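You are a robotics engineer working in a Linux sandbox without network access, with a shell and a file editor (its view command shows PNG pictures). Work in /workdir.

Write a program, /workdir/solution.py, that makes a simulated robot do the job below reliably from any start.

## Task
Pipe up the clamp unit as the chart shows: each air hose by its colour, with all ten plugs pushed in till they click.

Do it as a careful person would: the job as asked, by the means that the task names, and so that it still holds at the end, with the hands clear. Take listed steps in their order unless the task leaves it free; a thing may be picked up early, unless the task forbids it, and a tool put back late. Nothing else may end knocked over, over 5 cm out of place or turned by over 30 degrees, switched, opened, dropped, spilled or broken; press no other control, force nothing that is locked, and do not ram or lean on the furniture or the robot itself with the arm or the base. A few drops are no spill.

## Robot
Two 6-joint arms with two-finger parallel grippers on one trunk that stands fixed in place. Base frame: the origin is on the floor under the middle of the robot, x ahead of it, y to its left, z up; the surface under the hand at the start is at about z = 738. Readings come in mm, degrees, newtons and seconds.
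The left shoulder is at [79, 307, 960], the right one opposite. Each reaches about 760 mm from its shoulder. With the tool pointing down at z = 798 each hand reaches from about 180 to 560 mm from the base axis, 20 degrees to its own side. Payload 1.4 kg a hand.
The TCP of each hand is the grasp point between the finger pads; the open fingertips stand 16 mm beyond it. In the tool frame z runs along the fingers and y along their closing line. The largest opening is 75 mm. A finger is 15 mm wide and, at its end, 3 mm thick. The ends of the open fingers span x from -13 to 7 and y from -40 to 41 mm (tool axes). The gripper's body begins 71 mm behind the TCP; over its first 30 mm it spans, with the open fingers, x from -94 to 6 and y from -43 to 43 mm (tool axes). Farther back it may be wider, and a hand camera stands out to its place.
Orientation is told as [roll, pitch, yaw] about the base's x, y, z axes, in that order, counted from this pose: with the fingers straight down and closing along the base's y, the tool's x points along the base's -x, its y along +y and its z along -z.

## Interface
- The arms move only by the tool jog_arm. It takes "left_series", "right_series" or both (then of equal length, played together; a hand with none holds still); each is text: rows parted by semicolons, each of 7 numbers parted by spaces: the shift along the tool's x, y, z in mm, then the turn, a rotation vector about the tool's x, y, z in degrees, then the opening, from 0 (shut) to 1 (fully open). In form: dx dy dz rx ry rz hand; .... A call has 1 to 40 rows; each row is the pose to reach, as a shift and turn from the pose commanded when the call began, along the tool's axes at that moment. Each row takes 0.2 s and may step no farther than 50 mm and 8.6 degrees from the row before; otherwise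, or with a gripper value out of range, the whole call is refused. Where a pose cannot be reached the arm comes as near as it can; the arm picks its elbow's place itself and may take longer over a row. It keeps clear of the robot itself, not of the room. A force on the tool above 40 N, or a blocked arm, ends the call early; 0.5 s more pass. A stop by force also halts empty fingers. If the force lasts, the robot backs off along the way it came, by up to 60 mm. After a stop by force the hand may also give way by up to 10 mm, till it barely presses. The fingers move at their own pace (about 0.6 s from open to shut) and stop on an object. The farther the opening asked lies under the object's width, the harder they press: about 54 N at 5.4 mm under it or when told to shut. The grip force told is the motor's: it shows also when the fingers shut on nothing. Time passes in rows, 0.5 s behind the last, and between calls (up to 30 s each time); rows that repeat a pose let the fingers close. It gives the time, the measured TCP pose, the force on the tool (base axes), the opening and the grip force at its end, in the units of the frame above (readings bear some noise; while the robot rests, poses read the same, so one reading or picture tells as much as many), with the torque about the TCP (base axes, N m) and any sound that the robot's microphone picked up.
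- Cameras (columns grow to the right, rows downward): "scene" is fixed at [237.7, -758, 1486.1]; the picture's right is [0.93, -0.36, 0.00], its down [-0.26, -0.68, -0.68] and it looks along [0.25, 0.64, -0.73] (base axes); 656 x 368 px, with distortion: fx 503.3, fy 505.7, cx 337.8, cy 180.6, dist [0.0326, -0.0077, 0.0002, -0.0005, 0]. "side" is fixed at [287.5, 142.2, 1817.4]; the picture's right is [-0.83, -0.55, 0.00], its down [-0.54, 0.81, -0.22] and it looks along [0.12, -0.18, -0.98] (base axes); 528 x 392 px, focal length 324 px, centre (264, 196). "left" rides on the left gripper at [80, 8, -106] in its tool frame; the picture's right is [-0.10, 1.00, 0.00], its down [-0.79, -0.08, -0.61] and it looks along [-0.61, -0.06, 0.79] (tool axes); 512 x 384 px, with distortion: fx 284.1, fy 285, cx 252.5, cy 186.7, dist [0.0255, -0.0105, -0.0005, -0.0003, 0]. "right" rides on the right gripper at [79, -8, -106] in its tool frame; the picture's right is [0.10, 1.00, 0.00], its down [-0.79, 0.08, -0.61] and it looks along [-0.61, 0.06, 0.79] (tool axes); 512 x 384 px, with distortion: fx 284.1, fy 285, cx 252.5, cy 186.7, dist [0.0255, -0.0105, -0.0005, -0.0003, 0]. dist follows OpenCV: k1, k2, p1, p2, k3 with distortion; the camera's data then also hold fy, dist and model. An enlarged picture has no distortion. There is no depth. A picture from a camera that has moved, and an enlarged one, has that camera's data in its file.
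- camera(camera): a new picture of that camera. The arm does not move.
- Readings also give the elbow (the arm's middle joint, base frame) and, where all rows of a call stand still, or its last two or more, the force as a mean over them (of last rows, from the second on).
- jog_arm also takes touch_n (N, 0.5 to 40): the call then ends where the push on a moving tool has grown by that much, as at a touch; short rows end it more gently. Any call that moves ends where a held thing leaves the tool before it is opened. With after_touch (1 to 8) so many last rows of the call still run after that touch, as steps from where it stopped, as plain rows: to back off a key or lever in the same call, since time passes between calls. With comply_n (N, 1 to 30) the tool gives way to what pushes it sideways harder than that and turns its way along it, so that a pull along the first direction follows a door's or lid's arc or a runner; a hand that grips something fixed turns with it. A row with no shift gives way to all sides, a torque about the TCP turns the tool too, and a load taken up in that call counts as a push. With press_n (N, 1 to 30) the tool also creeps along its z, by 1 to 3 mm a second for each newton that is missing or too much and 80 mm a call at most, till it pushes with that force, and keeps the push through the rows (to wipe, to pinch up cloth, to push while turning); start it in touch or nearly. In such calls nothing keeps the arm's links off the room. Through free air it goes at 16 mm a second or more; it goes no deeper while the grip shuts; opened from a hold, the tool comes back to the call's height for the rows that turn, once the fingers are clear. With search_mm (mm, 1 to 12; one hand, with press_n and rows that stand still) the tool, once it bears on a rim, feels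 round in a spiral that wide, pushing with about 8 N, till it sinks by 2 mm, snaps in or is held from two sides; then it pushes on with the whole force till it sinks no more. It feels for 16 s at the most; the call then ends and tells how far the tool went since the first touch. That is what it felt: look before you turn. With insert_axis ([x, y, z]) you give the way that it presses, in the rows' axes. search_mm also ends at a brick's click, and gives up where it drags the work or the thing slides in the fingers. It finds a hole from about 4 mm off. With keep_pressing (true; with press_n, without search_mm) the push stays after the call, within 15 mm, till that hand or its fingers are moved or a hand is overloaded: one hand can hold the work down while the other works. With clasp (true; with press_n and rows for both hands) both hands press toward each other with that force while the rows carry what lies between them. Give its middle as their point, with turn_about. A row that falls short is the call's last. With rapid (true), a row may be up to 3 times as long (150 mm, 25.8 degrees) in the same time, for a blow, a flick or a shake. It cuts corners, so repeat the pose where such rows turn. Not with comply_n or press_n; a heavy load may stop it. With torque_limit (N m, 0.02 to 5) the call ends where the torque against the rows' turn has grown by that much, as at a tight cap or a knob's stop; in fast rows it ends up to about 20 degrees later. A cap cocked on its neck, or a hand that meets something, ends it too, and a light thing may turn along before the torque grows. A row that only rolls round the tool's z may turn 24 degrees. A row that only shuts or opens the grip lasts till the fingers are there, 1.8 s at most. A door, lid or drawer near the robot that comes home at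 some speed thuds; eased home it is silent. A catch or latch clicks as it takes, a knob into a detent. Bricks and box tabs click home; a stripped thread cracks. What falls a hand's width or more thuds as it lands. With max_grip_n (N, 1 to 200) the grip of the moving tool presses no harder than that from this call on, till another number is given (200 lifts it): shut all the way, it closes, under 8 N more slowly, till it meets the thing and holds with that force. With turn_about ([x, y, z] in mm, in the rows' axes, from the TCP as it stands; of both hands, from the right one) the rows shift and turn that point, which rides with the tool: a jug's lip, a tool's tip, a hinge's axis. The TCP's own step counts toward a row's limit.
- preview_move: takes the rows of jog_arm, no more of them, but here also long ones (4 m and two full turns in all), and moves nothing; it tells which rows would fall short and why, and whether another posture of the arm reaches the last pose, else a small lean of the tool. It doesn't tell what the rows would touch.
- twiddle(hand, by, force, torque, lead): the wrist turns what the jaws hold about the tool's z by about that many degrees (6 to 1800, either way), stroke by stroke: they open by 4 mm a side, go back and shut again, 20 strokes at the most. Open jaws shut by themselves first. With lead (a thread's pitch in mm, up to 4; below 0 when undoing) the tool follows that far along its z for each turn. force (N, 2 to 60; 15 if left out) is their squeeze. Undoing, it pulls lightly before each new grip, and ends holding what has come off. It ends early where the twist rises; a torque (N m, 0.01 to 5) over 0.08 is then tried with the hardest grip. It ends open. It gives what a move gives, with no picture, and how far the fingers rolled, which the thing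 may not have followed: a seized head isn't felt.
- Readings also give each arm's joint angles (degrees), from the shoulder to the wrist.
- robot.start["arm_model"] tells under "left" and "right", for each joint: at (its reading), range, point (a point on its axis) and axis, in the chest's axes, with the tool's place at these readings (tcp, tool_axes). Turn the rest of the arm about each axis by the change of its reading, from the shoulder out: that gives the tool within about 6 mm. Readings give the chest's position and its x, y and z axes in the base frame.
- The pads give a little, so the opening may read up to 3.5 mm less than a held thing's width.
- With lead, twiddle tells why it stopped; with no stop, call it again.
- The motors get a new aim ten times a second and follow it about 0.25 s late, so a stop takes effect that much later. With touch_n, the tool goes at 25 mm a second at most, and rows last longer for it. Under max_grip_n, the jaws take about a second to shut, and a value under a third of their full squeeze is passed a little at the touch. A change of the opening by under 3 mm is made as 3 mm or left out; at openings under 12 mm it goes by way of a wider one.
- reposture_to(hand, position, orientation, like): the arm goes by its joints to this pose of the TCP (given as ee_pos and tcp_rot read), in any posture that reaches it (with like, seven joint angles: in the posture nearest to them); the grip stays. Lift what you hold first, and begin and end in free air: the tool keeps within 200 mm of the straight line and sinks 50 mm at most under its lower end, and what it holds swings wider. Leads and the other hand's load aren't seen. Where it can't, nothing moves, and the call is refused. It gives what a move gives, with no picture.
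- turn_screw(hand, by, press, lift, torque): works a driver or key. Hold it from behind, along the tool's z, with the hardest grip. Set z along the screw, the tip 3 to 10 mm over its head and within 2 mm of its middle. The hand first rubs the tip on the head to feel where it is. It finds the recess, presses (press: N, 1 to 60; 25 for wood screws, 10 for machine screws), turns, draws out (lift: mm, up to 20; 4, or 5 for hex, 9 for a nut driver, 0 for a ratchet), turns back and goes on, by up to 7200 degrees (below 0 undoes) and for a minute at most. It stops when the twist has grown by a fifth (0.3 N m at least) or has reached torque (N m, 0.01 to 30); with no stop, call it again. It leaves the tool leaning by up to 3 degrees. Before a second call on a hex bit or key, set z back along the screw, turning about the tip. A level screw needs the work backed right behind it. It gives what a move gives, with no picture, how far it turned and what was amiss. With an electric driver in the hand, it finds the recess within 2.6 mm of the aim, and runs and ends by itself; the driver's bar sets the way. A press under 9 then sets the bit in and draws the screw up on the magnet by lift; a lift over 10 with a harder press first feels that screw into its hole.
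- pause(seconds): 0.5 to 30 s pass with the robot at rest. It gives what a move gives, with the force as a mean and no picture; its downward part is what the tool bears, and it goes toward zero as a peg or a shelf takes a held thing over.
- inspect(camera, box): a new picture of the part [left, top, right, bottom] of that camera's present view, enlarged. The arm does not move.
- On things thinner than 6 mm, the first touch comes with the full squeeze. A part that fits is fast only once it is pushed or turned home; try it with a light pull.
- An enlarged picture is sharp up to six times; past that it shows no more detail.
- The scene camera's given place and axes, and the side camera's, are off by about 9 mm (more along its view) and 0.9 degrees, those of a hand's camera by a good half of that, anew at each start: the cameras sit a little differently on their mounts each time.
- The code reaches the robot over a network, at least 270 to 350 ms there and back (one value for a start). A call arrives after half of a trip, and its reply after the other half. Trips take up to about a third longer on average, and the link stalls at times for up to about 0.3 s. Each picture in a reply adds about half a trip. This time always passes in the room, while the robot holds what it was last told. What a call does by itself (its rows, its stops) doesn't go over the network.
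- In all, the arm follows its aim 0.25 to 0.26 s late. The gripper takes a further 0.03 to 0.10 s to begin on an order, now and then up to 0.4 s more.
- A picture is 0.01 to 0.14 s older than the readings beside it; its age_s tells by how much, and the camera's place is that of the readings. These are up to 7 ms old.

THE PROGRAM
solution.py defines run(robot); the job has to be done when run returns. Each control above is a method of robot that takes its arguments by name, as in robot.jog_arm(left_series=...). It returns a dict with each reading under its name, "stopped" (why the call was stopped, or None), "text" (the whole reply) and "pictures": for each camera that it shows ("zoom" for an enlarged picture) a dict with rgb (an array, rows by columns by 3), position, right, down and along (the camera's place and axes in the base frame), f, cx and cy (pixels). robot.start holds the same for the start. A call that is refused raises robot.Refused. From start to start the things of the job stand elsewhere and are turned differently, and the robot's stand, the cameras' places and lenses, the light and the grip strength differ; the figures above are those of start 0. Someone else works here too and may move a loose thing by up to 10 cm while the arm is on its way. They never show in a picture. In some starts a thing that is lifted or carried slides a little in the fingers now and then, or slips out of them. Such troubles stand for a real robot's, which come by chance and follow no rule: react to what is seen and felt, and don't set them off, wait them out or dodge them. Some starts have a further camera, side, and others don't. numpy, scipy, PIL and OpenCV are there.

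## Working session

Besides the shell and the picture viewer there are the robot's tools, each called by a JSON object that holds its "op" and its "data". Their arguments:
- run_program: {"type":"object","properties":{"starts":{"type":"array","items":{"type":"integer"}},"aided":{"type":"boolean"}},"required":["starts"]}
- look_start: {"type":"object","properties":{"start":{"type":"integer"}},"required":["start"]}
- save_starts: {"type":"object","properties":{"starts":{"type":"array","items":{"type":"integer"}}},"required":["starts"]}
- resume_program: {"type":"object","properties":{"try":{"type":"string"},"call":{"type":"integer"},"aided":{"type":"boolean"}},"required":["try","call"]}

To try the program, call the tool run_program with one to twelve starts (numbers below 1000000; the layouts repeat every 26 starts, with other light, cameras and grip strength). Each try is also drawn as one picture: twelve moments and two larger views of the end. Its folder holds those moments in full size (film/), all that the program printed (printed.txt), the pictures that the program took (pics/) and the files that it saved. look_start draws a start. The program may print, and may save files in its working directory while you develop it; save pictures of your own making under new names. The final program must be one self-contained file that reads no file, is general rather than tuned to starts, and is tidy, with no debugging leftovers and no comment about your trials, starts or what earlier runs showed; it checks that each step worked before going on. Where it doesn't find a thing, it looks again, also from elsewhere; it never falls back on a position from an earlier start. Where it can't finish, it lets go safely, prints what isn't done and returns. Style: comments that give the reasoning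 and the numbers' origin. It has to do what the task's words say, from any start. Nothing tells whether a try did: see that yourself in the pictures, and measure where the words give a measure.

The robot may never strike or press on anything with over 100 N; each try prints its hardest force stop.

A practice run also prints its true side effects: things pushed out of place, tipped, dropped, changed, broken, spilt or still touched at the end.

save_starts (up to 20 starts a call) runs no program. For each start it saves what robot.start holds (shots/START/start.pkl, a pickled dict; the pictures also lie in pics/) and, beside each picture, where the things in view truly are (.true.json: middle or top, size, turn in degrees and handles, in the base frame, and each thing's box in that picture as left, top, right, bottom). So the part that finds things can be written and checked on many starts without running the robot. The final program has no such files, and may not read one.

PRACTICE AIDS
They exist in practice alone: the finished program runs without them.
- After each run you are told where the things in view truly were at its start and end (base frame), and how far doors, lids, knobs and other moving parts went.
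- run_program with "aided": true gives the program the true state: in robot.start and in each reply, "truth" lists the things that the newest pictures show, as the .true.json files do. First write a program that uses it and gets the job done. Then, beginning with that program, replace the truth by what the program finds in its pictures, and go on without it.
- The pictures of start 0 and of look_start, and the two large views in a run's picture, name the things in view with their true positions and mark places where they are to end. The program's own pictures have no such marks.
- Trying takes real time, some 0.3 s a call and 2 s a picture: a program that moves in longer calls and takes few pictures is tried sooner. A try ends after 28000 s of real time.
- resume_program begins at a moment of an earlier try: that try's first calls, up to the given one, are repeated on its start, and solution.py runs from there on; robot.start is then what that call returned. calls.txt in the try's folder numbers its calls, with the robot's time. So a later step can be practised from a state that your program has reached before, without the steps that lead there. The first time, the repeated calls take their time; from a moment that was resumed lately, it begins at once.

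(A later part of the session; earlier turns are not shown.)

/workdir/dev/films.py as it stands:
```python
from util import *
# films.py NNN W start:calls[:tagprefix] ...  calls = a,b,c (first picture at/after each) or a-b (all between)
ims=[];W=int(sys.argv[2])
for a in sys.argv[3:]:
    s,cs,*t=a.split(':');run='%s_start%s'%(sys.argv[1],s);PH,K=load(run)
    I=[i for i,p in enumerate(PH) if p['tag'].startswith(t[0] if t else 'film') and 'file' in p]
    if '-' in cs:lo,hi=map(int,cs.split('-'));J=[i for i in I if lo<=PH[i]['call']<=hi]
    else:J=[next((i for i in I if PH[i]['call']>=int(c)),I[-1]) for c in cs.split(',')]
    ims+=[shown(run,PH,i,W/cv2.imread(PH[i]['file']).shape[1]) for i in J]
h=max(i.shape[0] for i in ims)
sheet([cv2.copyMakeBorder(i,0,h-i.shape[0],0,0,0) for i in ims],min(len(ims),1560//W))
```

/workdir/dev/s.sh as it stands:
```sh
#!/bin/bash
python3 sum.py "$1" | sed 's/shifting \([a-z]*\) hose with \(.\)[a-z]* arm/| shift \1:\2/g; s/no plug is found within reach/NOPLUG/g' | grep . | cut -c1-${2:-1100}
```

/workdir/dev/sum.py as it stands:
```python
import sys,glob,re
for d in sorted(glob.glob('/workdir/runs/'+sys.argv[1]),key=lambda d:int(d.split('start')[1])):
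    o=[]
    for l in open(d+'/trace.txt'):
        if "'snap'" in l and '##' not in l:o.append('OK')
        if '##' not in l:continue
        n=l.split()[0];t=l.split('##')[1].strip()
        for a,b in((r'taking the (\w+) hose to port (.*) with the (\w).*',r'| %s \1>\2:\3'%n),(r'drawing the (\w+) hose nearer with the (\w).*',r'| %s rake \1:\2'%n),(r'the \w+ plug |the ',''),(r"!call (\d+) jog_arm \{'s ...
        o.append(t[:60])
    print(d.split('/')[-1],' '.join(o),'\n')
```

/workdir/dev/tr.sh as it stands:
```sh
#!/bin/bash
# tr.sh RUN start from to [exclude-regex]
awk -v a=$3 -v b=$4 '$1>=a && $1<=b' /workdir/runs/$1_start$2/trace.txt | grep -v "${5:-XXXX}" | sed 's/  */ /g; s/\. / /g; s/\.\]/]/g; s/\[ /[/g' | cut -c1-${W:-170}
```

{"op": "run_program", "data": {"starts": [511,537,574,505,8,580,320,547,611,612,613,614]}}

```text
start 511: the program ran to its end; ended at 1920 s after 981 calls; force stops 0; side effects: none; picture: runs/050_start511/film.png
truly, at the start (base frame, mm): black air hose middle [660.0, 36.0, 752.0]; black hose plug middle [564.0, 171.0, 755.0], turned 27.0 degrees; black hose plug middle [757.0, -99.0, 755.0], turned 22.0 degrees; blue air hose middle [627.0, 125.0, 752.0]; blue hose plug middle [531.0, 260.0, 755.0], turned 84.0 degrees; blue hose plug middle [723.0, -11.0, 755.0], turned 51.0 degrees; red air hose middle [675.0, 95.0, 754.0]; red hose plug middle [554.0, 209.0, 756.0], turned -41.0 degrees; red hose plug middle [785.0, -28.0, 755.0], turned 51.0 degrees; yellow air hose middle [609.0, 219.0, 752.0]; yellow hose plug middle [493.0, 338.0, 755.0], turned 41.0 degrees; yellow hose plug middle [725.0, 100.0, 755.0], turned 39.0 degrees; green air hose middle [752.0, 151.0, 752.0]; green hose plug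 middle [659.0, 288.0, 755.0], turned 25.0 degrees; green hose plug middle [845.0, 13.0, 755.0], turned 21.0 degrees; bronze element middle [261.0, 464.0, 769.0], turned -54.0 degrees
truly, at the end (base frame, mm): black air hose middle [521.0, 38.0, 884.0]; black hose plug middle [493.0, -4.0, 793.0], turned 41.0 degrees; black hose plug middle [543.0, 76.0, 793.0], turned 50.0 degrees; blue air hose middle [428.0, 151.0, 876.0]; blue hose plug middle [439.0, 70.0, 793.0], turned 135.0 degrees; blue hose plug middle [415.0, 230.0, 793.0], turned -60.0 degrees; red air hose middle [477.0, 90.0, 882.0]; red hose plug middle [466.0, 33.0, 793.0], turned -33.0 degrees; red hose plug middle [474.0, 149.0, 793.0], turned 108.0 degrees; yellow air hose middle [580.0, -53.0, 882.0]; yellow hose plug middle [520.0, -42.0, 793.0], turned 30.0 degrees; yellow hose plug middle [633.0, -69.0, 793.0], turned 40.0 degrees; green air hose middle [627.0, -119.0, 875.0]; green hose plug middle [548.0, -79.0, 793.0], turned 18.0 degrees; green hose plug middle [692.0, -150.0, 793.0], turned 31.0 degrees; bronze element middle [261.0, 464.0, 769.0], turned -54.0 degrees
seated 10 sim 1886 cpu 457 real 4035 pics 509

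start 537: the program ran to its end; ended at 2032 s after 1056 calls; force stops 0; side effects: ah green hose a is still touched; ah green hose is still touched; picture: runs/050_start537/film.png
truly, at the start (base frame, mm): black air hose middle [660.0, 36.0, 752.0]; black hose plug middle [564.0, 171.0, 755.0], turned 27.0 degrees; black hose plug middle [757.0, -99.0, 755.0], turned 22.0 degrees; blue air hose middle [627.0, 125.0, 752.0]; blue hose plug middle [531.0, 260.0, 755.0], turned 84.0 degrees; blue hose plug middle [723.0, -11.0, 755.0], turned 51.0 degrees; red air hose middle [675.0, 95.0, 753.0]; red hose plug middle [554.0, 209.0, 755.0], turned -41.0 degrees; red hose plug middle [785.0, -28.0, 755.0], turned 51.0 degrees; yellow air hose middle [609.0, 219.0, 752.0]; yellow hose plug middle [493.0, 338.0, 755.0], turned 41.0 degrees; yellow hose plug middle [725.0, 100.0, 755.0], turned 39.0 degrees; green air hose middle [752.0, 151.0, 752.0]; green hose plug middle [659.0, 288.0, 755.0], turned 25.0 degrees; green hose plug middle [845.0, 13.0, 755.0], turned 21.0 degrees; bronze element middle [261.0, 464.0, 768.0], turned -54.0 degrees
truly, at the end (base frame, mm): black air hose middle [626.0, 45.0, 752.0]; black hose plug middle [521.0, 172.0, 755.0], turned 37.0 degrees; black hose plug middle [738.0, -78.0, 755.0], turned 42.0 degrees; blue air hose middle [433.0, 151.0, 876.0]; blue hose plug middle [439.0, 70.0, 792.0], turned 19.0 degrees; blue hose plug middle [415.0, 230.0, 792.0], turned 60.0 degrees; red air hose middle [534.0, 332.0, 754.0]; red hose plug middle [446.0, 473.0, 755.0], turned 33.0 degrees; red hose plug middle [612.0, 185.0, 755.0], turned -64.0 degrees; yellow air hose middle [611.0, 221.0, 752.0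]; yellow hose plug middle [493.0, 338.0, 755.0], turned 45.0 degrees; yellow hose plug middle [730.0, 106.0, 755.0], turned 47.0 degrees; green air hose middle [674.0, 30.0, 964.0]; green hose plug middle [721.0, -51.0, 1020.0], turned 157.0 degrees; green hose plug middle [676.0, 3.0, 834.0], turned 139.0 degrees; bronze element middle [261.0, 464.0, 768.0], turned -54.0 degrees
^^^^^^^^^^^^^^^^^^^^^^^^^^^^^^^^^^^^^
KeyboardInterrupt: time is up
seated 2 sim 2032 cpu 565 real 4517 pics 599

start 574: the program ran to its end; ended at 2141 s after 1115 calls; force stops 0; side effects: ah green hose a is still touched; picture: runs/050_start574/film.png
truly, at the start (base frame, mm): black air hose middle [647.0, 60.0, 749.0]; black hose plug middle [538.0, 186.0, 752.0], turned 31.0 degrees; black hose plug middle [755.0, -65.0, 752.0], turned 28.0 degrees; blue air hose middle [588.0, 235.0, 749.0]; blue hose plug middle [496.0, 373.0, 752.0], turned 32.0 degrees; blue hose plug middle [672.0, 92.0, 752.0], turned 29.0 degrees; red air hose middle [645.0, 156.0, 752.0]; red hose plug middle [507.0, 248.0, 752.0], turned -28.0 degrees; red hose plug middle [765.0, 42.0, 752.0], turned 37.0 degrees; yellow air hose middle [666.0, 205.0, 749.0]; yellow hose plug middle [553.0, 327.0, 752.0], turned 37.0 degrees; yellow hose plug middle [778.0, 83.0, 752.0], turned 34.0 degrees; green air hose middle [775.0, 164.0, 749.0]; green hose plug middle [650.0, 273.0, 752.0], turned 39.0 degrees; green hose plug middle [899.0, 54.0, 752.0], turned 35.0 degrees; bronze element middle [218.0, 462.0, 765.0], turned -49.0 degrees
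truly, at the end (base frame, mm): black air hose middle [510.0, 58.0, 881.0]; black hose plug middle [489.0, 14.0, 789.0], turned 43.0 degrees; black hose plug middle [531.0, 98.0, 789.0], turned 46.0 degrees; blue air hose middle [415.0, 164.0, 874.0]; blue hose plug middle [428.0, 84.0, 789.0], turned 39.0 degrees; blue hose plug middle [392.0, 241.0, 789.0], turned 65.0 degrees; red air hose middle [463.0, 108.0, 878.0]; red hose plug middle [459.0, 49.0, 789.0], turned 30.0 degrees; red hose plug middle [457.0, 166.0, 789.0], turned 51.0 degrees; yellow air hose middle [634.0, 163.0, 749.0]; yellow hose plug middle [490.0, 246.0, 752.0], turned 62.0 degrees; yellow hose plug middle [773.0, 73.0, 752.0], turned 56.0 degrees; green air hose middle [627.0, -8.0, 855.0]; green hose plug middle [550.0, -55.0, 790.0], turned 16.0 degrees; green hose plug middle [662.0, 14.0, 764.0], turned 59.0 degrees; bronze element middle [218.0, 462.0, 765.0], turned -49.0 degrees
^^^^^^^^^^^^^^^^^^^^^^^^^^^^^^^^^^^^^
KeyboardInterrupt: time is up
seated 6 sim 2141 cpu 559 real 4505 pics 594

start 505: the program ran to its end; ended at 2210 s after 1128 calls; force stops 0; side effects: none; picture: runs/050_start505/film.png
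truly, at the start (base frame, mm): black air hose middle [632.0, -88.0, 748.0]; black hose plug middle [524.0, 38.0, 751.0], turned 31.0 degrees; black hose plug middle [741.0, -214.0, 751.0], turned 27.0 degrees; blue air hose middle [562.0, 50.0, 748.0]; blue hose plug middle [466.0, 185.0, 751.0], turned 50.0 degrees; blue hose plug middle [658.0, -86.0, 751.0], turned 49.0 degrees; red air hose middle [734.0, -124.0, 748.0]; red hose plug middle [626.0, 2.0, 751.0], turned 45.0 degrees; red hose plug middle [842.0, -251.0, 751.0], turned 32.0 degrees; yellow air hose middle [573.0, 107.0, 755.0]; yellow hose plug middle [483.0, 246.0, 751.0], turned -68.0 degrees; yellow hose plug middle [642.0, -43.0, 757.0], turned -69.0 degrees; green air hose middle [668.0, 23.0, 748.0]; green hose plug middle [538.0, 127.0, 751.0], turned 75.0 degrees; green hose plug middle [797.0, -81.0, 751.0], turned 54.0 degrees; scrap tray middle [176.0, 464.0, 758.0], turned -51.0 degrees
truly, at the end (base frame, mm): black air hose middle [504.0, -111.0, 879.0]; black hose plug middle [476.0, -148.0, 788.0], turned -109.0 degrees; black hose plug middle [522.0, -66.0, 788.0], turned 150.0 degrees; blue air hose middle [410.0, 4.0, 872.0]; blue hose plug middle [419.0, -76.0, 788.0], turned 22.0 degrees; blue hose plug middle [388.0, 82.0, 788.0], turned 79.0 degrees; red air hose middle [454.0, -54.0, 877.0]; red hose plug middle [447.0, -112.0, 788.0], turned -70.0 degrees; red hose plug middle [450.0, 5.0, 788.0], turned 150.0 degrees; yellow air hose middle [553.0, -188.0, 876.0]; yellow hose plug middle [619.0, -206.0, 788.0], turned 108.0 degrees; yellow hose plug middle [505.0, -184.0, 788.0], turned -156.0 degrees; green air hose middle [613.0, -246.0, 871.0]; green hose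 plug middle [682.0, -284.0, 788.0], turned 25.0 degrees; green hose plug middle [534.0, -220.0, 788.0], turned -148.0 degrees; bronze element middle [223.0, 309.0, 764.0], turned -51.0 degrees
seated 10 sim 2175 cpu 491 real 4451 pics 596

start 8: the program ran to its end; ended at 2153 s after 1085 calls; force stops 0; side effects: none; picture: runs/050_start8/film.png
truly, at the start (base frame, mm): black air hose middle [358.0, -309.0, 746.0]; black hose plug middle [392.0, -147.0, 749.0], turned -21.0 degrees; black hose plug middle [325.0, -472.0, 749.0], turned -25.0 degrees; blue air hose middle [432.0, -82.0, 746.0]; blue hose plug middle [453.0, 83.0, 749.0], turned -16.0 degrees; blue hose plug middle [411.0, -246.0, 749.0], turned -17.0 degrees; red air hose middle [429.0, -279.0, 746.0]; red hose plug middle [452.0, -115.0, 749.0], turned -18.0 degrees; red hose plug middle [405.0, -443.0, 749.0], turned -19.0 degrees; yellow air hose middle [500.0, -139.0, 746.0]; yellow hose plug middle [528.0, 25.0, 749.0], turned -16.0 degrees; yellow hose plug middle [471.0, -302.0, 749.0], turned -19.0 degrees; green air hose middle [466.0, -209.0, 746.0]; green hose plug middle [491.0, -45.0, 749.0], turned -18.0 degrees; green hose plug middle [441.0, -373.0, 749.0], turned -22.0 degrees; bronze element middle [408.0, 311.0, 762.0], turned -101.0 degrees
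truly, at the end (base frame, mm): black air hose middle [264.0, -271.0, 832.0]; black hose plug middle [221.0, -177.0, 787.0], turned -104.0 degrees; black hose plug middle [346.0, -381.0, 756.0], turned -23.0 degrees; blue air hose middle [302.0, -33.0, 866.0]; blue hose plug middle [239.0, -86.0, 786.0], turned -103.0 degrees; blue hose plug middle [340.0, 39.0, 786.0], turned 144.0 degrees; red air hose middle [276.0, -79.0, 870.0]; red hose plug middle [321.0, -59.0, 786.0], turned 146.0 degrees; red hose plug middle [230.0, -132.0, 786.0], turned -18.0 degrees; yellow air hose middle [236.0, -273.0, 876.0]; yellow hose plug middle [212.0, -222.0, 786.0], turned 137.0 degrees; yellow hose plug middle [268.0, -324.0, 786.0], turned -93.0 degrees; green air hose middle [327.0, -479.0, 842.0]; green hose plug middle [436.0, -511.0, 758.0], turned -122.0 degrees; green hose plug middle [249.0, -422.0, 787.0], turned 63.0 degrees; bronze element middle [408.0, 311.0, 762.0], turned -101.0 degrees
^^^^^^^^^^^^^^^^^^^^^^^^^^^^^^^^^^^^^
KeyboardInterrupt: time is up
seated 7 sim 2152 cpu 535 real 4501 pics 633

start 580: the program ran to its end; ended at 2105 s after 1010 calls; force stops 0; side effects: ah blue hose b is still touched; picture: runs/050_start580/film.png
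truly, at the start (base frame, mm): black air hose middle [358.0, -309.0, 740.0]; black hose plug middle [392.0, -147.0, 743.0], turned -21.0 degrees; black hose plug middle [325.0, -472.0, 743.0], turned -25.0 degrees; blue air hose middle [432.0, -82.0, 740.0]; blue hose plug middle [453.0, 83.0, 743.0], turned -16.0 degrees; blue hose plug middle [411.0, -246.0, 743.0], turned -17.0 degrees; red air hose middle [429.0, -279.0, 740.0]; red hose plug middle [452.0, -115.0, 743.0], turned -18.0 degrees; red hose plug middle [405.0, -443.0, 743.0], turned -19.0 degrees; yellow air hose middle [500.0, -139.0, 740.0]; yellow hose plug middle [528.0, 25.0, 743.0], turned -16.0 degrees; yellow hose plug middle [471.0, -302.0, 743.0], turned -19.0 degrees; green air hose middle [466.0, -209.0, 740.0]; green hose plug middle [491.0, -45.0, 743.0], turned -18.0 degrees; green hose plug middle [441.0, -373.0, 743.0], turned -22.0 degrees; bronze element middle [408.0, 311.0, 756.0], turned -101.0 degrees
truly, at the end (base frame, mm): black air hose middle [265.0, -179.0, 870.0]; black hose plug middle [221.0, -176.0, 780.0], turned -110.0 degrees; black hose plug middle [313.0, -160.0, 781.0], turned -11.0 degrees; blue air hose middle [291.0, -32.0, 873.0]; blue hose plug middle [239.0, -86.0, 780.0], turned -106.0 degrees; blue hose plug middle [342.0, 38.0, 799.0], turned 24.0 degrees; red air hose middle [276.0, -118.0, 859.0]; red hose plug middle [229.0, -132.0, 781.0], turned -102.0 degrees; red hose plug middle [321.0, -59.0, 780.0], turned 32.0 degrees; yellow air hose middle [236.0, -285.0, 867.0]; yellow hose plug middle [212.0, -222.0, 780.0], turned -142.0 degrees; yellow hose plug middle [268.0, -324.0, 780.0], turned 85.0 degrees; green air hose middle [227.0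, -348.0, 864.0]; green hose plug middle [249.0, -422.0, 780.0], turned -115.0 degrees; green hose plug middle [203.0, -267.0, 780.0], turned 38.0 degrees; bronze element middle [408.0, 311.0, 756.0], turned -101.0 degrees
^^^^^^^^^^^^^^^^^^^^^^^^^^^^^^^^^^^^^
KeyboardInterrupt: time is up
seated 9 sim 2105 cpu 496 real 4501 pics 526

start 320: the program ran to its end; ended at 1954 s after 1187 calls; force stops 4, the hardest at 48 N; side effects: none; picture: runs/050_start320/film.png
truly, at the start (base frame, mm): black air hose middle [358.0, -309.0, 741.0]; black hose plug middle [392.0, -147.0, 745.0], turned -21.0 degrees; black hose plug middle [325.0, -472.0, 745.0], turned -25.0 degrees; blue air hose middle [432.0, -82.0, 741.0]; blue hose plug middle [453.0, 83.0, 745.0], turned -16.0 degrees; blue hose plug middle [411.0, -246.0, 745.0], turned -17.0 degrees; red air hose middle [429.0, -279.0, 741.0]; red hose plug middle [452.0, -115.0, 745.0], turned -18.0 degrees; red hose plug middle [405.0, -443.0, 745.0], turned -19.0 degrees; yellow air hose middle [500.0, -139.0, 741.0]; yellow hose plug middle [528.0, 25.0, 745.0], turned -16.0 degrees; yellow hose plug middle [471.0, -302.0, 745.0], turned -19.0 degrees; green air hose middle [466.0, -209.0, 741.0]; green hose plug middle [491.0, -45.0, 745.0], turned -18.0 degrees; green hose plug middle [441.0, -373.0, 745.0], turned -22.0 degrees; bronze element middle [408.0, 311.0, 758.0], turned -101.0 degrees
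truly, at the end (base frame, mm): black air hose middle [356.0, -309.0, 741.0]; black hose plug middle [392.0, -147.0, 745.0], turned -11.0 degrees; black hose plug middle [325.0, -472.0, 745.0], turned -8.0 degrees; blue air hose middle [432.0, -82.0, 741.0]; blue hose plug middle [453.0, 83.0, 745.0], turned -16.0 degrees; blue hose plug middle [411.0, -246.0, 745.0], turned -17.0 degrees; red air hose middle [429.0, -279.0, 741.0]; red hose plug middle [452.0, -115.0, 745.0], turned -8.0 degrees; red hose plug middle [410.0, -444.0, 745.0], turned -5.0 degrees; yellow air hose middle [259.0, -322.0, 814.0]; yellow hose plug middle [213.0, -222.0, 786.0], turned -111.0 degrees; yellow hose plug middle [350.0, -433.0, 747.0], turned -13.0 degrees; green air hose middle [251.0, -519.0, 800.0]; green hose plug middle [249.0, -422.0, 782.0], turned -118.0 degrees; green hose plug middle [256.0, -619.0, 683.0], turned -59.0 degrees; bronze element middle [408.0, 311.0, 758.0], turned -101.0 degrees
seated 0 sim 1954 cpu 544 real 4034 pics 788

start 547: the program ran to its end; ended at 1365 s after 715 calls; force stops 0; side effects: none; picture: runs/050_start547/film.png
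truly, at the start (base frame, mm): black air hose middle [476.0, -430.0, 753.0]; black hose plug middle [583.0, -303.0, 756.0], turned -50.0 degrees; black hose plug middle [370.0, -557.0, 756.0], turned -53.0 degrees; blue air hose middle [570.0, -345.0, 753.0]; blue hose plug middle [674.0, -216.0, 756.0], turned -48.0 degrees; blue hose plug middle [466.0, -475.0, 756.0], turned -49.0 degrees; red air hose middle [521.0, -484.0, 753.0]; red hose plug middle [615.0, -347.0, 756.0], turned -45.0 degrees; red hose plug middle [426.0, -620.0, 756.0], turned -46.0 degrees; yellow air hose middle [592.0, -419.0, 753.0]; yellow hose plug middle [684.0, -281.0, 756.0], turned -40.0 degrees; yellow hose plug middle [499.0, -556.0, 756.0], turned -43.0 degrees; green air hose middle [587.0, -493.0, 753.0]; green hose plug middle [693.0, -366.0, 756.0], turned -52.0 degrees; green hose plug middle [480.0, -620.0, 756.0], turned -58.0 degrees; hose chart middle [699.0, -572.0, 881.0], turned -127.0 degrees
truly, at the end (base frame, mm): black air hose middle [427.0, -296.0, 885.0]; black hose plug middle [471.0, -307.0, 794.0], turned 141.0 degrees; black hose plug middle [382.0, -278.0, 794.0], turned 123.0 degrees; blue air hose middle [518.0, -177.0, 878.0]; blue hose plug middle [591.0, -146.0, 794.0], turned 119.0 degrees; blue hose plug middle [441.0, -207.0, 794.0], turned 135.0 degrees; red air hose middle [471.0, -236.0, 883.0]; red hose plug middle [527.0, -222.0, 794.0], turned 139.0 degrees; red hose plug middle [412.0, -242.0, 794.0], turned 136.0 degrees; yellow air hose middle [358.0, -370.0, 884.0]; yellow hose plug middle [353.0, -312.0, 795.0], turned -70.0 degrees; yellow hose plug middle [353.0, -429.0, 794.0], turned -141.0 degrees; green air hose middle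 [306.0, -429.0, 878.0]; green hose plug middle [323.0, -348.0, 794.0], turned -94.0 degrees; green hose plug middle [289.0, -506.0, 794.0], turned -97.0 degrees
seated 10 sim 1339 cpu 260 real 2970 pics 352

start 611: the program ran to its end; ended at 1281 s after 654 calls; force stops 0; side effects: none; picture: runs/050_start611/film.png
truly, at the start (base frame, mm): black air hose middle [508.0, -298.0, 736.0]; black hose plug middle [546.0, -136.0, 739.0], turned -23.0 degrees; black hose plug middle [469.0, -459.0, 739.0], turned -27.0 degrees; blue air hose middle [560.0, -180.0, 736.0]; blue hose plug middle [584.0, -15.0, 739.0], turned -17.0 degrees; blue hose plug middle [536.0, -344.0, 739.0], turned -18.0 degrees; red air hose middle [599.0, -318.0, 736.0]; red hose plug middle [622.0, -154.0, 739.0], turned -18.0 degrees; red hose plug middle [575.0, -483.0, 739.0], turned -19.0 degrees; yellow air hose middle [657.0, -220.0, 736.0]; yellow hose plug middle [695.0, -58.0, 739.0], turned -8.0 degrees; yellow hose plug middle [620.0, -382.0, 739.0], turned 0.0 degrees; green air hose middle [657.0, -302.0, 736.0]; green hose plug middle [705.0, -144.0, 739.0], turned -16.0 degrees; green hose plug middle [620.0, -464.0, 739.0], turned -10.0 degrees; bronze element middle [581.0, 264.0, 752.0], turned -103.0 degrees
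truly, at the end (base frame, mm): black air hose middle [423.0, -215.0, 867.0]; black hose plug middle [469.0, -203.0, 776.0], turned -128.0 degrees; black hose plug middle [376.0, -218.0, 776.0], turned 135.0 degrees; blue air hose middle [456.0, -68.0, 860.0]; blue hose plug middle [503.0, -5.0, 776.0], turned -112.0 degrees; blue hose plug middle [397.0, -128.0, 776.0], turned 145.0 degrees; red air hose middle [437.0, -143.0, 865.0]; red hose plug middle [387.0, -173.0, 776.0], turned -51.0 degrees; red hose plug middle [480.0, -103.0, 776.0], turned -20.0 degrees; yellow air hose middle [398.0, -322.0, 864.0]; yellow hose plug middle [419.0, -366.0, 776.0], turned 134.0 degrees; yellow hose plug middle [366.0, -262.0, 776.0], turned 145.0 degrees; green air hose middle [379.0, -385.0, 861.0]; green hose plug middle [396.0, -463.0, 776.0], turned 107.0 degrees; green hose plug middle [356.0, -307.0, 776.0], turned 129.0 degrees
seated 10 sim 1250 cpu 270 real 2848 pics 316

start 612: the program ran to its end; ended at 1535 s after 775 calls; force stops 0; side effects: none; picture: runs/050_start612/film.png
truly, at the start (base frame, mm): black air hose middle [405.0, 3.0, 753.0]; black hose plug middle [307.0, 132.0, 747.0], turned -45.0 degrees; black hose plug middle [466.0, -149.0, 742.0], turned -74.0 degrees; blue air hose middle [427.0, 87.0, 738.0]; blue hose plug middle [377.0, 245.0, 741.0], turned 22.0 degrees; blue hose plug middle [463.0, -75.0, 741.0], turned 14.0 degrees; red air hose middle [507.0, 33.0, 741.0]; red hose plug middle [578.0, 181.0, 741.0], turned -122.0 degrees; red hose plug middle [487.0, -129.0, 741.0], turned -101.0 degrees; yellow air hose middle [495.0, 95.0, 738.0]; yellow hose plug middle [455.0, 256.0, 741.0], turned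 19.0 degrees; yellow hose plug middle [526.0, -68.0, 741.0], turned 19.0 degrees; green air hose middle [541.0, -88.0, 738.0]; green hose plug middle [563.0, 76.0, 741.0], turned -17.0 degrees; green hose plug middle [518.0, -253.0, 741.0], turned -21.0 degrees; hose chart middle [701.0, 116.0, 866.0], turned -86.0 degrees
truly, at the end (base frame, mm): black air hose middle [305.0, 53.0, 869.0]; black hose plug middle [352.0, 65.0, 779.0], turned 154.0 degrees; black hose plug middle [269.0, 20.0, 779.0], turned -21.0 degrees; blue air hose middle [288.0, 191.0, 862.0]; blue hose plug middle [319.0, 263.0, 779.0], turned -98.0 degrees; blue hose plug middle [260.0, 112.0, 779.0], turned -133.0 degrees; red air hose middle [292.0, 122.0, 867.0]; red hose plug middle [330.0, 162.0, 779.0], turned 135.0 degrees; red hose plug middle [265.0, 66.0, 779.0], turned -71.0 degrees; yellow air hose middle [317.0, -53.0, 866.0]; yellow hose plug middle [359.0, -105.0, 778.0], turned 123.0 degrees; yellow hose plug middle [275.0, -25.0, 779.0], turned -103.0 degrees; green air hose middle [332.0, -132.0, 861.0]; green hose plug middle [369.0, -205.0, 779.0], turned 63.0 degrees; green hose plug middle [279.0, -71.0, 779.0], turned -94.0 degrees; bronze element middle [303.0, 542.0, 754.0], turned -84.0 degrees
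seated 10 sim 1505 cpu 341 real 3272 pics 394

start 613: the program ran to its end; ended at 2284 s after 1169 calls; force stops 0; side effects: none; picture: runs/050_start613/film.png
truly, at the start (base frame, mm): black air hose middle [469.0, 33.0, 737.0]; black hose plug middle [389.0, 178.0, 743.0], turned 122.0 degrees; black hose plug middle [529.0, -121.0, 739.0], turned 27.0 degrees; blue air hose middle [476.0, 134.0, 736.0]; blue hose plug middle [419.0, 290.0, 739.0], turned 24.0 degrees; blue hose plug middle [539.0, -19.0, 739.0], turned 36.0 degrees; red air hose middle [539.0, 50.0, 736.0]; red hose plug middle [514.0, 214.0, 739.0], turned -1.0 degrees; red hose plug middle [565.0, -114.0, 739.0], turned -2.0 degrees; yellow air hose middle [551.0, 154.0, 736.0]; yellow hose plug middle [525.0, 318.0, 739.0], turned 16.0 degrees; yellow hose plug middle [570.0, -11.0, 739.0], turned 14.0 degrees; green air hose middle [592.0, -1.0, 736.0]; green hose plug middle [591.0, 165.0, 739.0], turned -1.0 degrees; green hose plug middle [588.0, -167.0, 739.0], turned -4.0 degrees; bronze element middle [292.0, 561.0, 752.0], turned -79.0 degrees
truly, at the end (base frame, mm): black air hose middle [341.0, 76.0, 866.0]; black hose plug middle [383.0, 90.0, 776.0], turned 159.0 degrees; black hose plug middle [303.0, 38.0, 776.0], turned -41.0 degrees; blue air hose middle [320.0, 211.0, 854.0]; blue hose plug middle [332.0, 284.0, 776.0], turned 18.0 degrees; blue hose plug middle [286.0, 129.0, 776.0], turned -92.0 degrees; red air hose middle [328.0, 132.0, 866.0]; red hose plug middle [295.0, 84.0, 776.0], turned -106.0 degrees; red hose plug middle [351.0, 185.0, 777.0], turned 160.0 degrees; yellow air hose middle [356.0, -34.0, 865.0]; yellow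 hose plug middle [312.0, -6.0, 777.0], turned 73.0 degrees; yellow hose plug middle [403.0, -79.0, 776.0], turned -109.0 degrees; green air hose middle [380.0, -109.0, 859.0]; green hose plug middle [422.0, -178.0, 776.0], turned 95.0 degrees; green hose plug middle [321.0, -52.0, 776.0], turned -105.0 degrees; bronze element middle [292.0, 561.0, 752.0], turned -79.0 degrees
^^^^^^^^^^^^^^^^^^^^^^^^^^^^^^^^^^^^^
KeyboardInterrupt: time is up
seated 10 sim 2268 cpu 510 real 4501 pics 657

start 614: the program ran to its end; ended at 2021 s after 1004 calls; force stops 0; side effects: none; picture: runs/050_start614/film.png
truly, at the start (base frame, mm): black air hose middle [551.0, -28.0, 739.0]; black hose plug middle [512.0, 133.0, 742.0], turned 24.0 degrees; black hose plug middle [591.0, -190.0, 742.0], turned 27.0 degrees; blue air hose middle [553.0, 66.0, 739.0]; blue hose plug middle [518.0, 229.0, 742.0], turned 13.0 degrees; blue hose plug middle [600.0, -93.0, 742.0], turned 26.0 degrees; red air hose middle [604.0, -4.0, 739.0]; red hose plug middle [579.0, 160.0, 742.0], turned -2.0 degrees; red hose plug middle [629.0, -168.0, 742.0], turned -2.0 degrees; yellow air hose middle [625.0, 182.0, 740.0]; yellow hose plug middle [546.0, 328.0, 742.0], turned -153.0 degrees; yellow hose plug middle [716.0, 43.0, 744.0], turned 34.0 degrees; green air hose middle [695.0, -12.0, 741.0]; green hose plug middle [674.0, 153.0, 742.0], turned 2.0 degrees; green hose plug middle [718.0, -176.0, 742.0], turned -169.0 degrees; bronze element middle [347.0, 503.0, 755.0], turned -77.0 degrees
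truly, at the end (base frame, mm): black air hose middle [419.0, 9.0, 870.0]; black hose plug middle [454.0, 36.0, 779.0], turned -134.0 degrees; black hose plug middle [377.0, -18.0, 779.0], turned -175.0 degrees; blue air hose middle [380.0, 149.0, 864.0]; blue hose plug middle [356.0, 71.0, 779.0], turned 39.0 degrees; blue hose plug middle [397.0, 227.0, 779.0], turned 24.0 degrees; red air hose middle [398.0, 77.0, 868.0]; red hose plug middle [367.0, 26.0, 779.0], turned 1.0 degrees; red hose plug middle [420.0, 130.0, 779.0], turned 38.0 degrees; yellow air hose middle [436.0, -94.0, 868.0]; yellow hose plug middle [387.0, -63.0, 779.0], turned 18.0 degrees; yellow hose plug middle [481.0, -133.0, 779.0], turned -19.0 degrees; green air hose middle [455.0, -171.0, 863.0]; green hose plug middle [398.0, -108.0, 779.0], turned 53.0 degrees; green hose plug middle [504.0, -230.0, 779.0], turned -145.0 degrees; bronze element middle [347.0, 503.0, 755.0], turned -77.0 degrees
seated 10 sim 1987 cpu 447 real 3775 pics 500
```

```bash
cd /workdir/dev; mkdir -p ../v/src050; cp ../src/*.py ../v/src050; ./s.sh '050_*' 2200
```

```text
050_start8 | shift yellow:r | 142 green>FB:r something keeps from port FB OK | shift green:r | 280 green>FA:r | 335 green>4:l cannot be taken as it lies | shift green:l | shift green:r beginning green hose afresh | 466 yellow>FA:r fingers do not get round yellow plug | 508 yellow>FA:r OK | 578 yellow>3:l OK | 647 red>2:r red hose does not come up thud@662 | 686 red>2:r OK | 752 red>CB:l OK | 805 blue>1:l OK | 887 blue>CA:l OK | shift black:r is not seen where it was | shift black:r | 1000 black>P:l OK not done: black into OUT, green into FB, green into 4 TIME UP 
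050_start320 | 89 green>FB:r OK | shift green:r is not seen where it was | shift green:r is not seen where it was | shift green:r is not seen where it was beginning green hose afresh | 325 green>4:l !call 329 jog_arm {'left hand out of reach, approached as fa fingers do not get round green plug !REFUSED reposture_to it found no way there; nothing moved | 360 green>4:l !call 364 jog_arm {'left hand out of reach, approached as fa !call 368 jog_arm {'left hand out of reach, approached as fa !call 371 jog_arm {'left hand out of reach, approached as fa !call 374 jog_arm {'left hand out of reach, approached as fa !call 377 jog_arm {'left hand out of reach, approached as fa !call 380 jog_arm {'left hand out of reach, approached as fa !call 383 jog_arm {'left hand out of reach, approached as fa !call 386 jog_arm {'left hand out of reach, approached as fa fingers do not get round green plug | 416 green>4:l !call 420 jog_arm {'left hand out of reach, approached as fa !call 424 jog_arm {'left hand out of reach, approached as fa !call 427 jog_arm {'left hand out of reach, approached as fa !call 430 jog_arm {'left hand out of reach, approached as fa !call 433 jog_arm {'left hand out of reach, approached as fa !call 436 jog_arm {'left hand out of reach, approached as fa !call 439 jog_arm {'left hand out of reach, approached as fa !call 442 jog_arm {'left hand out of reach, approached as fa fingers do not get round green plug | 472 green>4:l !call 474 jog_arm {'left hand out of reach, approached as fa left arm was stopped on its way | 503 green>4:l !call 505 jog_arm {'left hand out of reach, approached as fa left arm was stopped on its way | 534 green>4:l !call 536 jog_arm {'left hand out of reach, approached as fa left arm was stopped on its way | 565 yellow>FA:r OK | shift yellow:r is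 not seen where it was beginning yellow hose afresh | 688 yellow>3:l sticks in its port | 737 yellow>3:l sticks in its port | 783 yellow>3:l yellow hose does not come up | 832 yellow>3:l pop@845 OK | shift yellow:r | shift yellow:r beginning yellow hose afresh | 1022 yellow>FA:r !call 1029 jog_arm {'right hand out of reach, approached as  !call 1034 jog_arm {'right hand out of reach, approached 
050_start505 | 128 blue>1:l OK | 189 blue>CA:l OK | shift yellow:l | 280 rake red:r | shift red:r | 336 red>2:l OK | 394 red>CB:l OK | 441 yellow>3:l OK | 493 yellow>OUT:l | 541 yellow>FA:r yellow hose does not come up | 572 yellow>FA:r fingers do not get round yellow plug | 597 yellow>FA:r is not seen where it was beginning yellow hose afresh | 673 yellow>FA:r pop@686 OK | 740 yellow>3:r OK | shift green:l | 816 green>FB:r OK | 879 green>4:r fingers do not hold green plug: they are 0.0 mm apart | 909 green>4:r cannot be taken as it lies | shift green:r | 950 green>4:r OK | shift black:r | 1022 black>P:l OK | 1070 black>OUT:l OK all ten plugs have clicked in 
050_start511 | shift red:l | shift red:l | 172 blue>1:l OK | 231 blue>CA:l OK | 283 rake green:l | shift green:l | 334 green>4:l OK | shift green:l | 439 green>FA:l | 493 green>FB:r green hose does not come up | 523 green>FA:l | 578 green>FB:r OK | 628 yellow>3:l OK | 686 yellow>FA:l OK | 740 red>2:l OK | 794 red>CB:l OK | shift black:l | 870 black>P:l OK | 917 black>OUT:l OK all ten plugs have clicked in 
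050_start537 | shift red:l | shift blue:l | 158 blue>1:l OK | 214 blue>CA:l OK | shift green:l | 300 green>4:l OK | 352 green>FA:l | 402 green>FB:r green hose does not come up | shift green:l | 467 green>FB:r is not seen where it was | shift green:l beginning green hose afresh | 533 green>4:r STOP549(arm was blocked; comma) OK beginning green hose afresh | 615 green>4:r pop@631 OK beginning green hose afresh | 697 green>4:r pop@713 OK beginning green hose afresh | 774 green>4:r pop@791 OK | 843 green>FB:r fingers do not get round green plug | 871 green>FB:r cannot be taken as it lies beginning green hose afresh | 912 green>4:r pop@928 no room for right arm to lift hose | 953 green>4:l OK beginning green hose afresh | 1038 green>FB:r pop@1051 TIME UP 
050_start547 | 85 blue>1:r OK | 147 blue>CA:r something keeps from port CA port CA is out of reach for as it is held port CA is out of reach for as it is held does not go into port CA | 234 blue>CA:r OK | 288 red>2:r OK | 347 red>CB:r OK | 398 black>P:r OK | 452 black>OUT:r OK | 498 yellow>3:r OK | 552 yellow>FA:r OK | 601 green>4:r OK | 656 green>FB:r OK all ten plugs have clicked in 
050_start574 | shift black:l | 119 black>P:l OK | 182 black>OUT:l OK | shift red:l | 265 blue>1:l OK | 332 blue>CA:l OK | 380 red>2:l OK | 437 red>CB:l OK | 483 rake green:l | shift green:l cannot be taken as it lies | 510 rake green:l | shift green:l | 584 green>4:l OK | 646 green>FA:l | 685 green>FB:r green hose does not come up | shift green:l | 740 green>FA:l | 785 green>FB:r STOP805(arm was blocked; comma) green hose does not come up | 819 green>FB:r is not seen where it was beginning green hose afresh | 845 green>4:r pop@858 OK | shift green:l cannot be taken as it lies beginning green hose afresh | 940 green>4:r pop@953 OK | shift green:l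 | shift green:l | 1068 green>FA:l fingers do not get round green plug beginning green hose afresh | 1104 green>4:r TIME UP 
050_start580 | 91 green>FB:r OK | shift green:r cannot be taken as it lies | 173 green>FA:r | 218 green>4:l OK | 275 yellow>3:l OK | shift yellow:r | 370 yellow>FA:l OK | shift black:r | 484 black>P:l OK | shift black:r | 570 black>OUT:l something keeps from port OUT OK | shift red:r | 734 red>2:l OK | 822 red>CB:l is not seen where it was | 838 red>CB:l is not seen where it was | 853 red>CB:l is not seen where it was | shift red:l | 895 red>CB:l OK | 938 blue>1:l OK | 988 blue>CA:l TIME UP 
050_start611 | 85 yellow>3:r OK | 149 yellow>FA:r OK | 210 black>P:r OK | 267 black>OUT:l OK | 319 red>2:r OK | 385 red>CB:l OK | 432 blue>1:r OK | 489 blue>CA:l OK | 537 green>4:r OK | 593 green>FB:r OK all ten plugs have clicked in 
050_start612 | shift blue:r | 139 blue>1:r OK | 199 blue>CA:l OK | shift red:r | 285 red>2:r OK | shift red:l | 392 red>CB:r OK | 441 black>P:r OK | 497 black>OUT:r OK | shift yellow:r | 572 yellow>3:r OK | 623 yellow>FA:r OK | 663 green>4:r OK | 716 green>FB:r OK all ten plugs have clicked in 
050_start613 | shift blue:r | 136 blue>1:r STOP149(held thing left tool; ) blue hose does not come up | 170 blue>1:r OK | shift blue:r is not seen where it was | shift blue:r is not seen where it was | shift blue:r is not seen where it was | 315 blue>OUT:r is not seen where it was beginning blue hose afresh | 358 blue>CA:l pop@369 cannot be set in as it is held | 394 blue>CA:l OK | 454 blue>1:r cannot be taken as it lies | 477 blue>1:r OK | 536 red>2:r fingers do not get round red plug | shift red:l | shift black:r | 652 red>2:r OK | 715 red>CB:r OK | 766 black>P:r OK | 826 black>OUT:r OK | shift yellow:l | 919 yellow>3:r OK | 973 yellow>FA:l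 is not seen where it was | 991 yellow>FA:r OK | shift green:r | 1063 green>4:r OK | 1114 green>FB:r OK all ten plugs have clicked in TIME UP 
050_start614 | 82 blue>1:l OK | 136 blue>CA:l OK | 183 black>P:r OK | 255 black>OUT:l OK | 301 red>2:l OK | 356 red>CB:l OK | 405 rake green:r | 427 green>4:r fingers do not get round green plug | 461 green>4:r fingers do not get round green plug | shift green:l fingers do not get round green plug | 524 green>4:r fingers do not get round green plug | 561 green>4:r fingers do not get round green plug | 598 green>4:r fingers do not get round green plug | 635 green>4:r fingers do not get round green plug | 672 rake green:r | shift green:r | 728 green>4:r fingers do not get round green plug | 765 green>4:r OK | 816 green>FB:r OK | 858 yellow>3:l STOP869(held thing left tool; ) yellow hose does not come up | 883 yellow>3:l OK | 935 yellow>FA:l OK all ten plugs have clicked in 
```

```bash
cd /workdir/dev; W=170 ./tr.sh 050 613 195 400 "\[\]\|creep\|move\|press\|hold #\| port \["; python3 films.py 050 390 613:195-330
```

```text
202 407 carried 1 side -80 aim 80
203 407 end seen -72 #113
214 453 carried 1 side -80 aim 125
215 453 end seen -73 #119
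228 478 !call 228 jog_arm {'heard': 'snap'}
251 498 survey blue ['p[47.1 -79.1 21 ] tilt 25 az -75 s0.60']
252 498 choose cost 20/11 op 23 [-3 0 11.5] [28 42 99 38 40 -91] [47 -79 21] sl 75 h 35 {}
252 498 ## shifting the blue hose with the right arm
256 522 ## the blue plug is not seen where it was
272 536 survey blue ['p[47.1 -79.1 21 ] tilt 25 az -75 s0.60']
273 536 choose cost 44/33 op 23 [-3 0 11.5] [45 35 151 -69 88 -29] [47 -79 21] sl 75 h 35 {}
273 536 ## shifting the blue hose with the right arm
277 557 ## the blue plug is not seen where it was
293 570 survey blue ['p[47.1 -79.1 21 ] tilt 25 az -75 s0.60']
294 570 choose cost 70/60 op 23 [-3 -0 11.5] [32 28 136 -26 53 -51] [47 -79 21] sl 75 h 35 {}
294 570 ## shifting the blue hose with the right arm
298 592 ## the blue plug is not seen where it was
314 603 survey blue ['p[47.1 -79.1 21 ] tilt 25 az -75 s0.60']
315 603 choose cost 92/92 op 32 [-3 0 11.5] [37 58 70 70 66 -108] [47 -79 21] sl 50 h 2 {}
315 603 ## taking the blue hose to port OUT with the right arm
319 625 ## the blue plug is not seen where it was
334 635 survey blue ['p[47.1 -79.1 21 ] tilt 25 az -75 s0.60']
335 635 ## beginning the blue hose afresh
357 635 survey blue ['p[0 92 50.3] tilt 0 az -180 s1.00', 'p[47.1 -79.1 21 ] tilt 25 az -75 s0.50']
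358 635 choose cost 143/143 op 32 [-3 -0 11.5] [15 26 129 37 40 -105] [0 92 50] sl 50 h 2 {}
358 635 ## taking the blue hose to port CLAMP A with the left arm
361 682 look #224 p[-0.3 91.3 49.9] tilt 1 az 48 s0.80 in tool [-19 -0.1 -33.1]
364 686 look #226 p[-1.4 90.2 50.1] tilt 1 az 28 s0.82 in tool [-10.4 1.1 -13 ]
366 690 look #227 p[-1 90.4 49.8] tilt 2 az 27 s0.77 in tool [-0.1 -0.6 0.2]
369 697 ## !call 369 jog_arm {'heard': 'pop'}
373 707 ## the blue plug cannot be set in as it is held
373 707 lay p[140 410 16.8] tilt 90 az 100 s0.74
393 737 survey blue ['p[143.6 402.6 9.9] tilt 90 az 137 s0.78', 'p[150.4 99 9.7] tilt 90 az -94 s0.75']
394 737 choose cost 4/4 op 32 [-3 0 11.5] [1 45 113 19 58 99] [150 99 8] sl 58 h 2 {}
394 737 ## taking the blue hose to port CLAMP A with the left arm
397 760 look #246 p[151.9 98.5 9.4] tilt 91 az -94 s0.86 in tool [-33.8 3.7 -11.6]
400 764 look #248 p[150.3 96.8 9.2] tilt 90 az -94 s0.90 in tool [-15.7 -4.5 -6.9]
```

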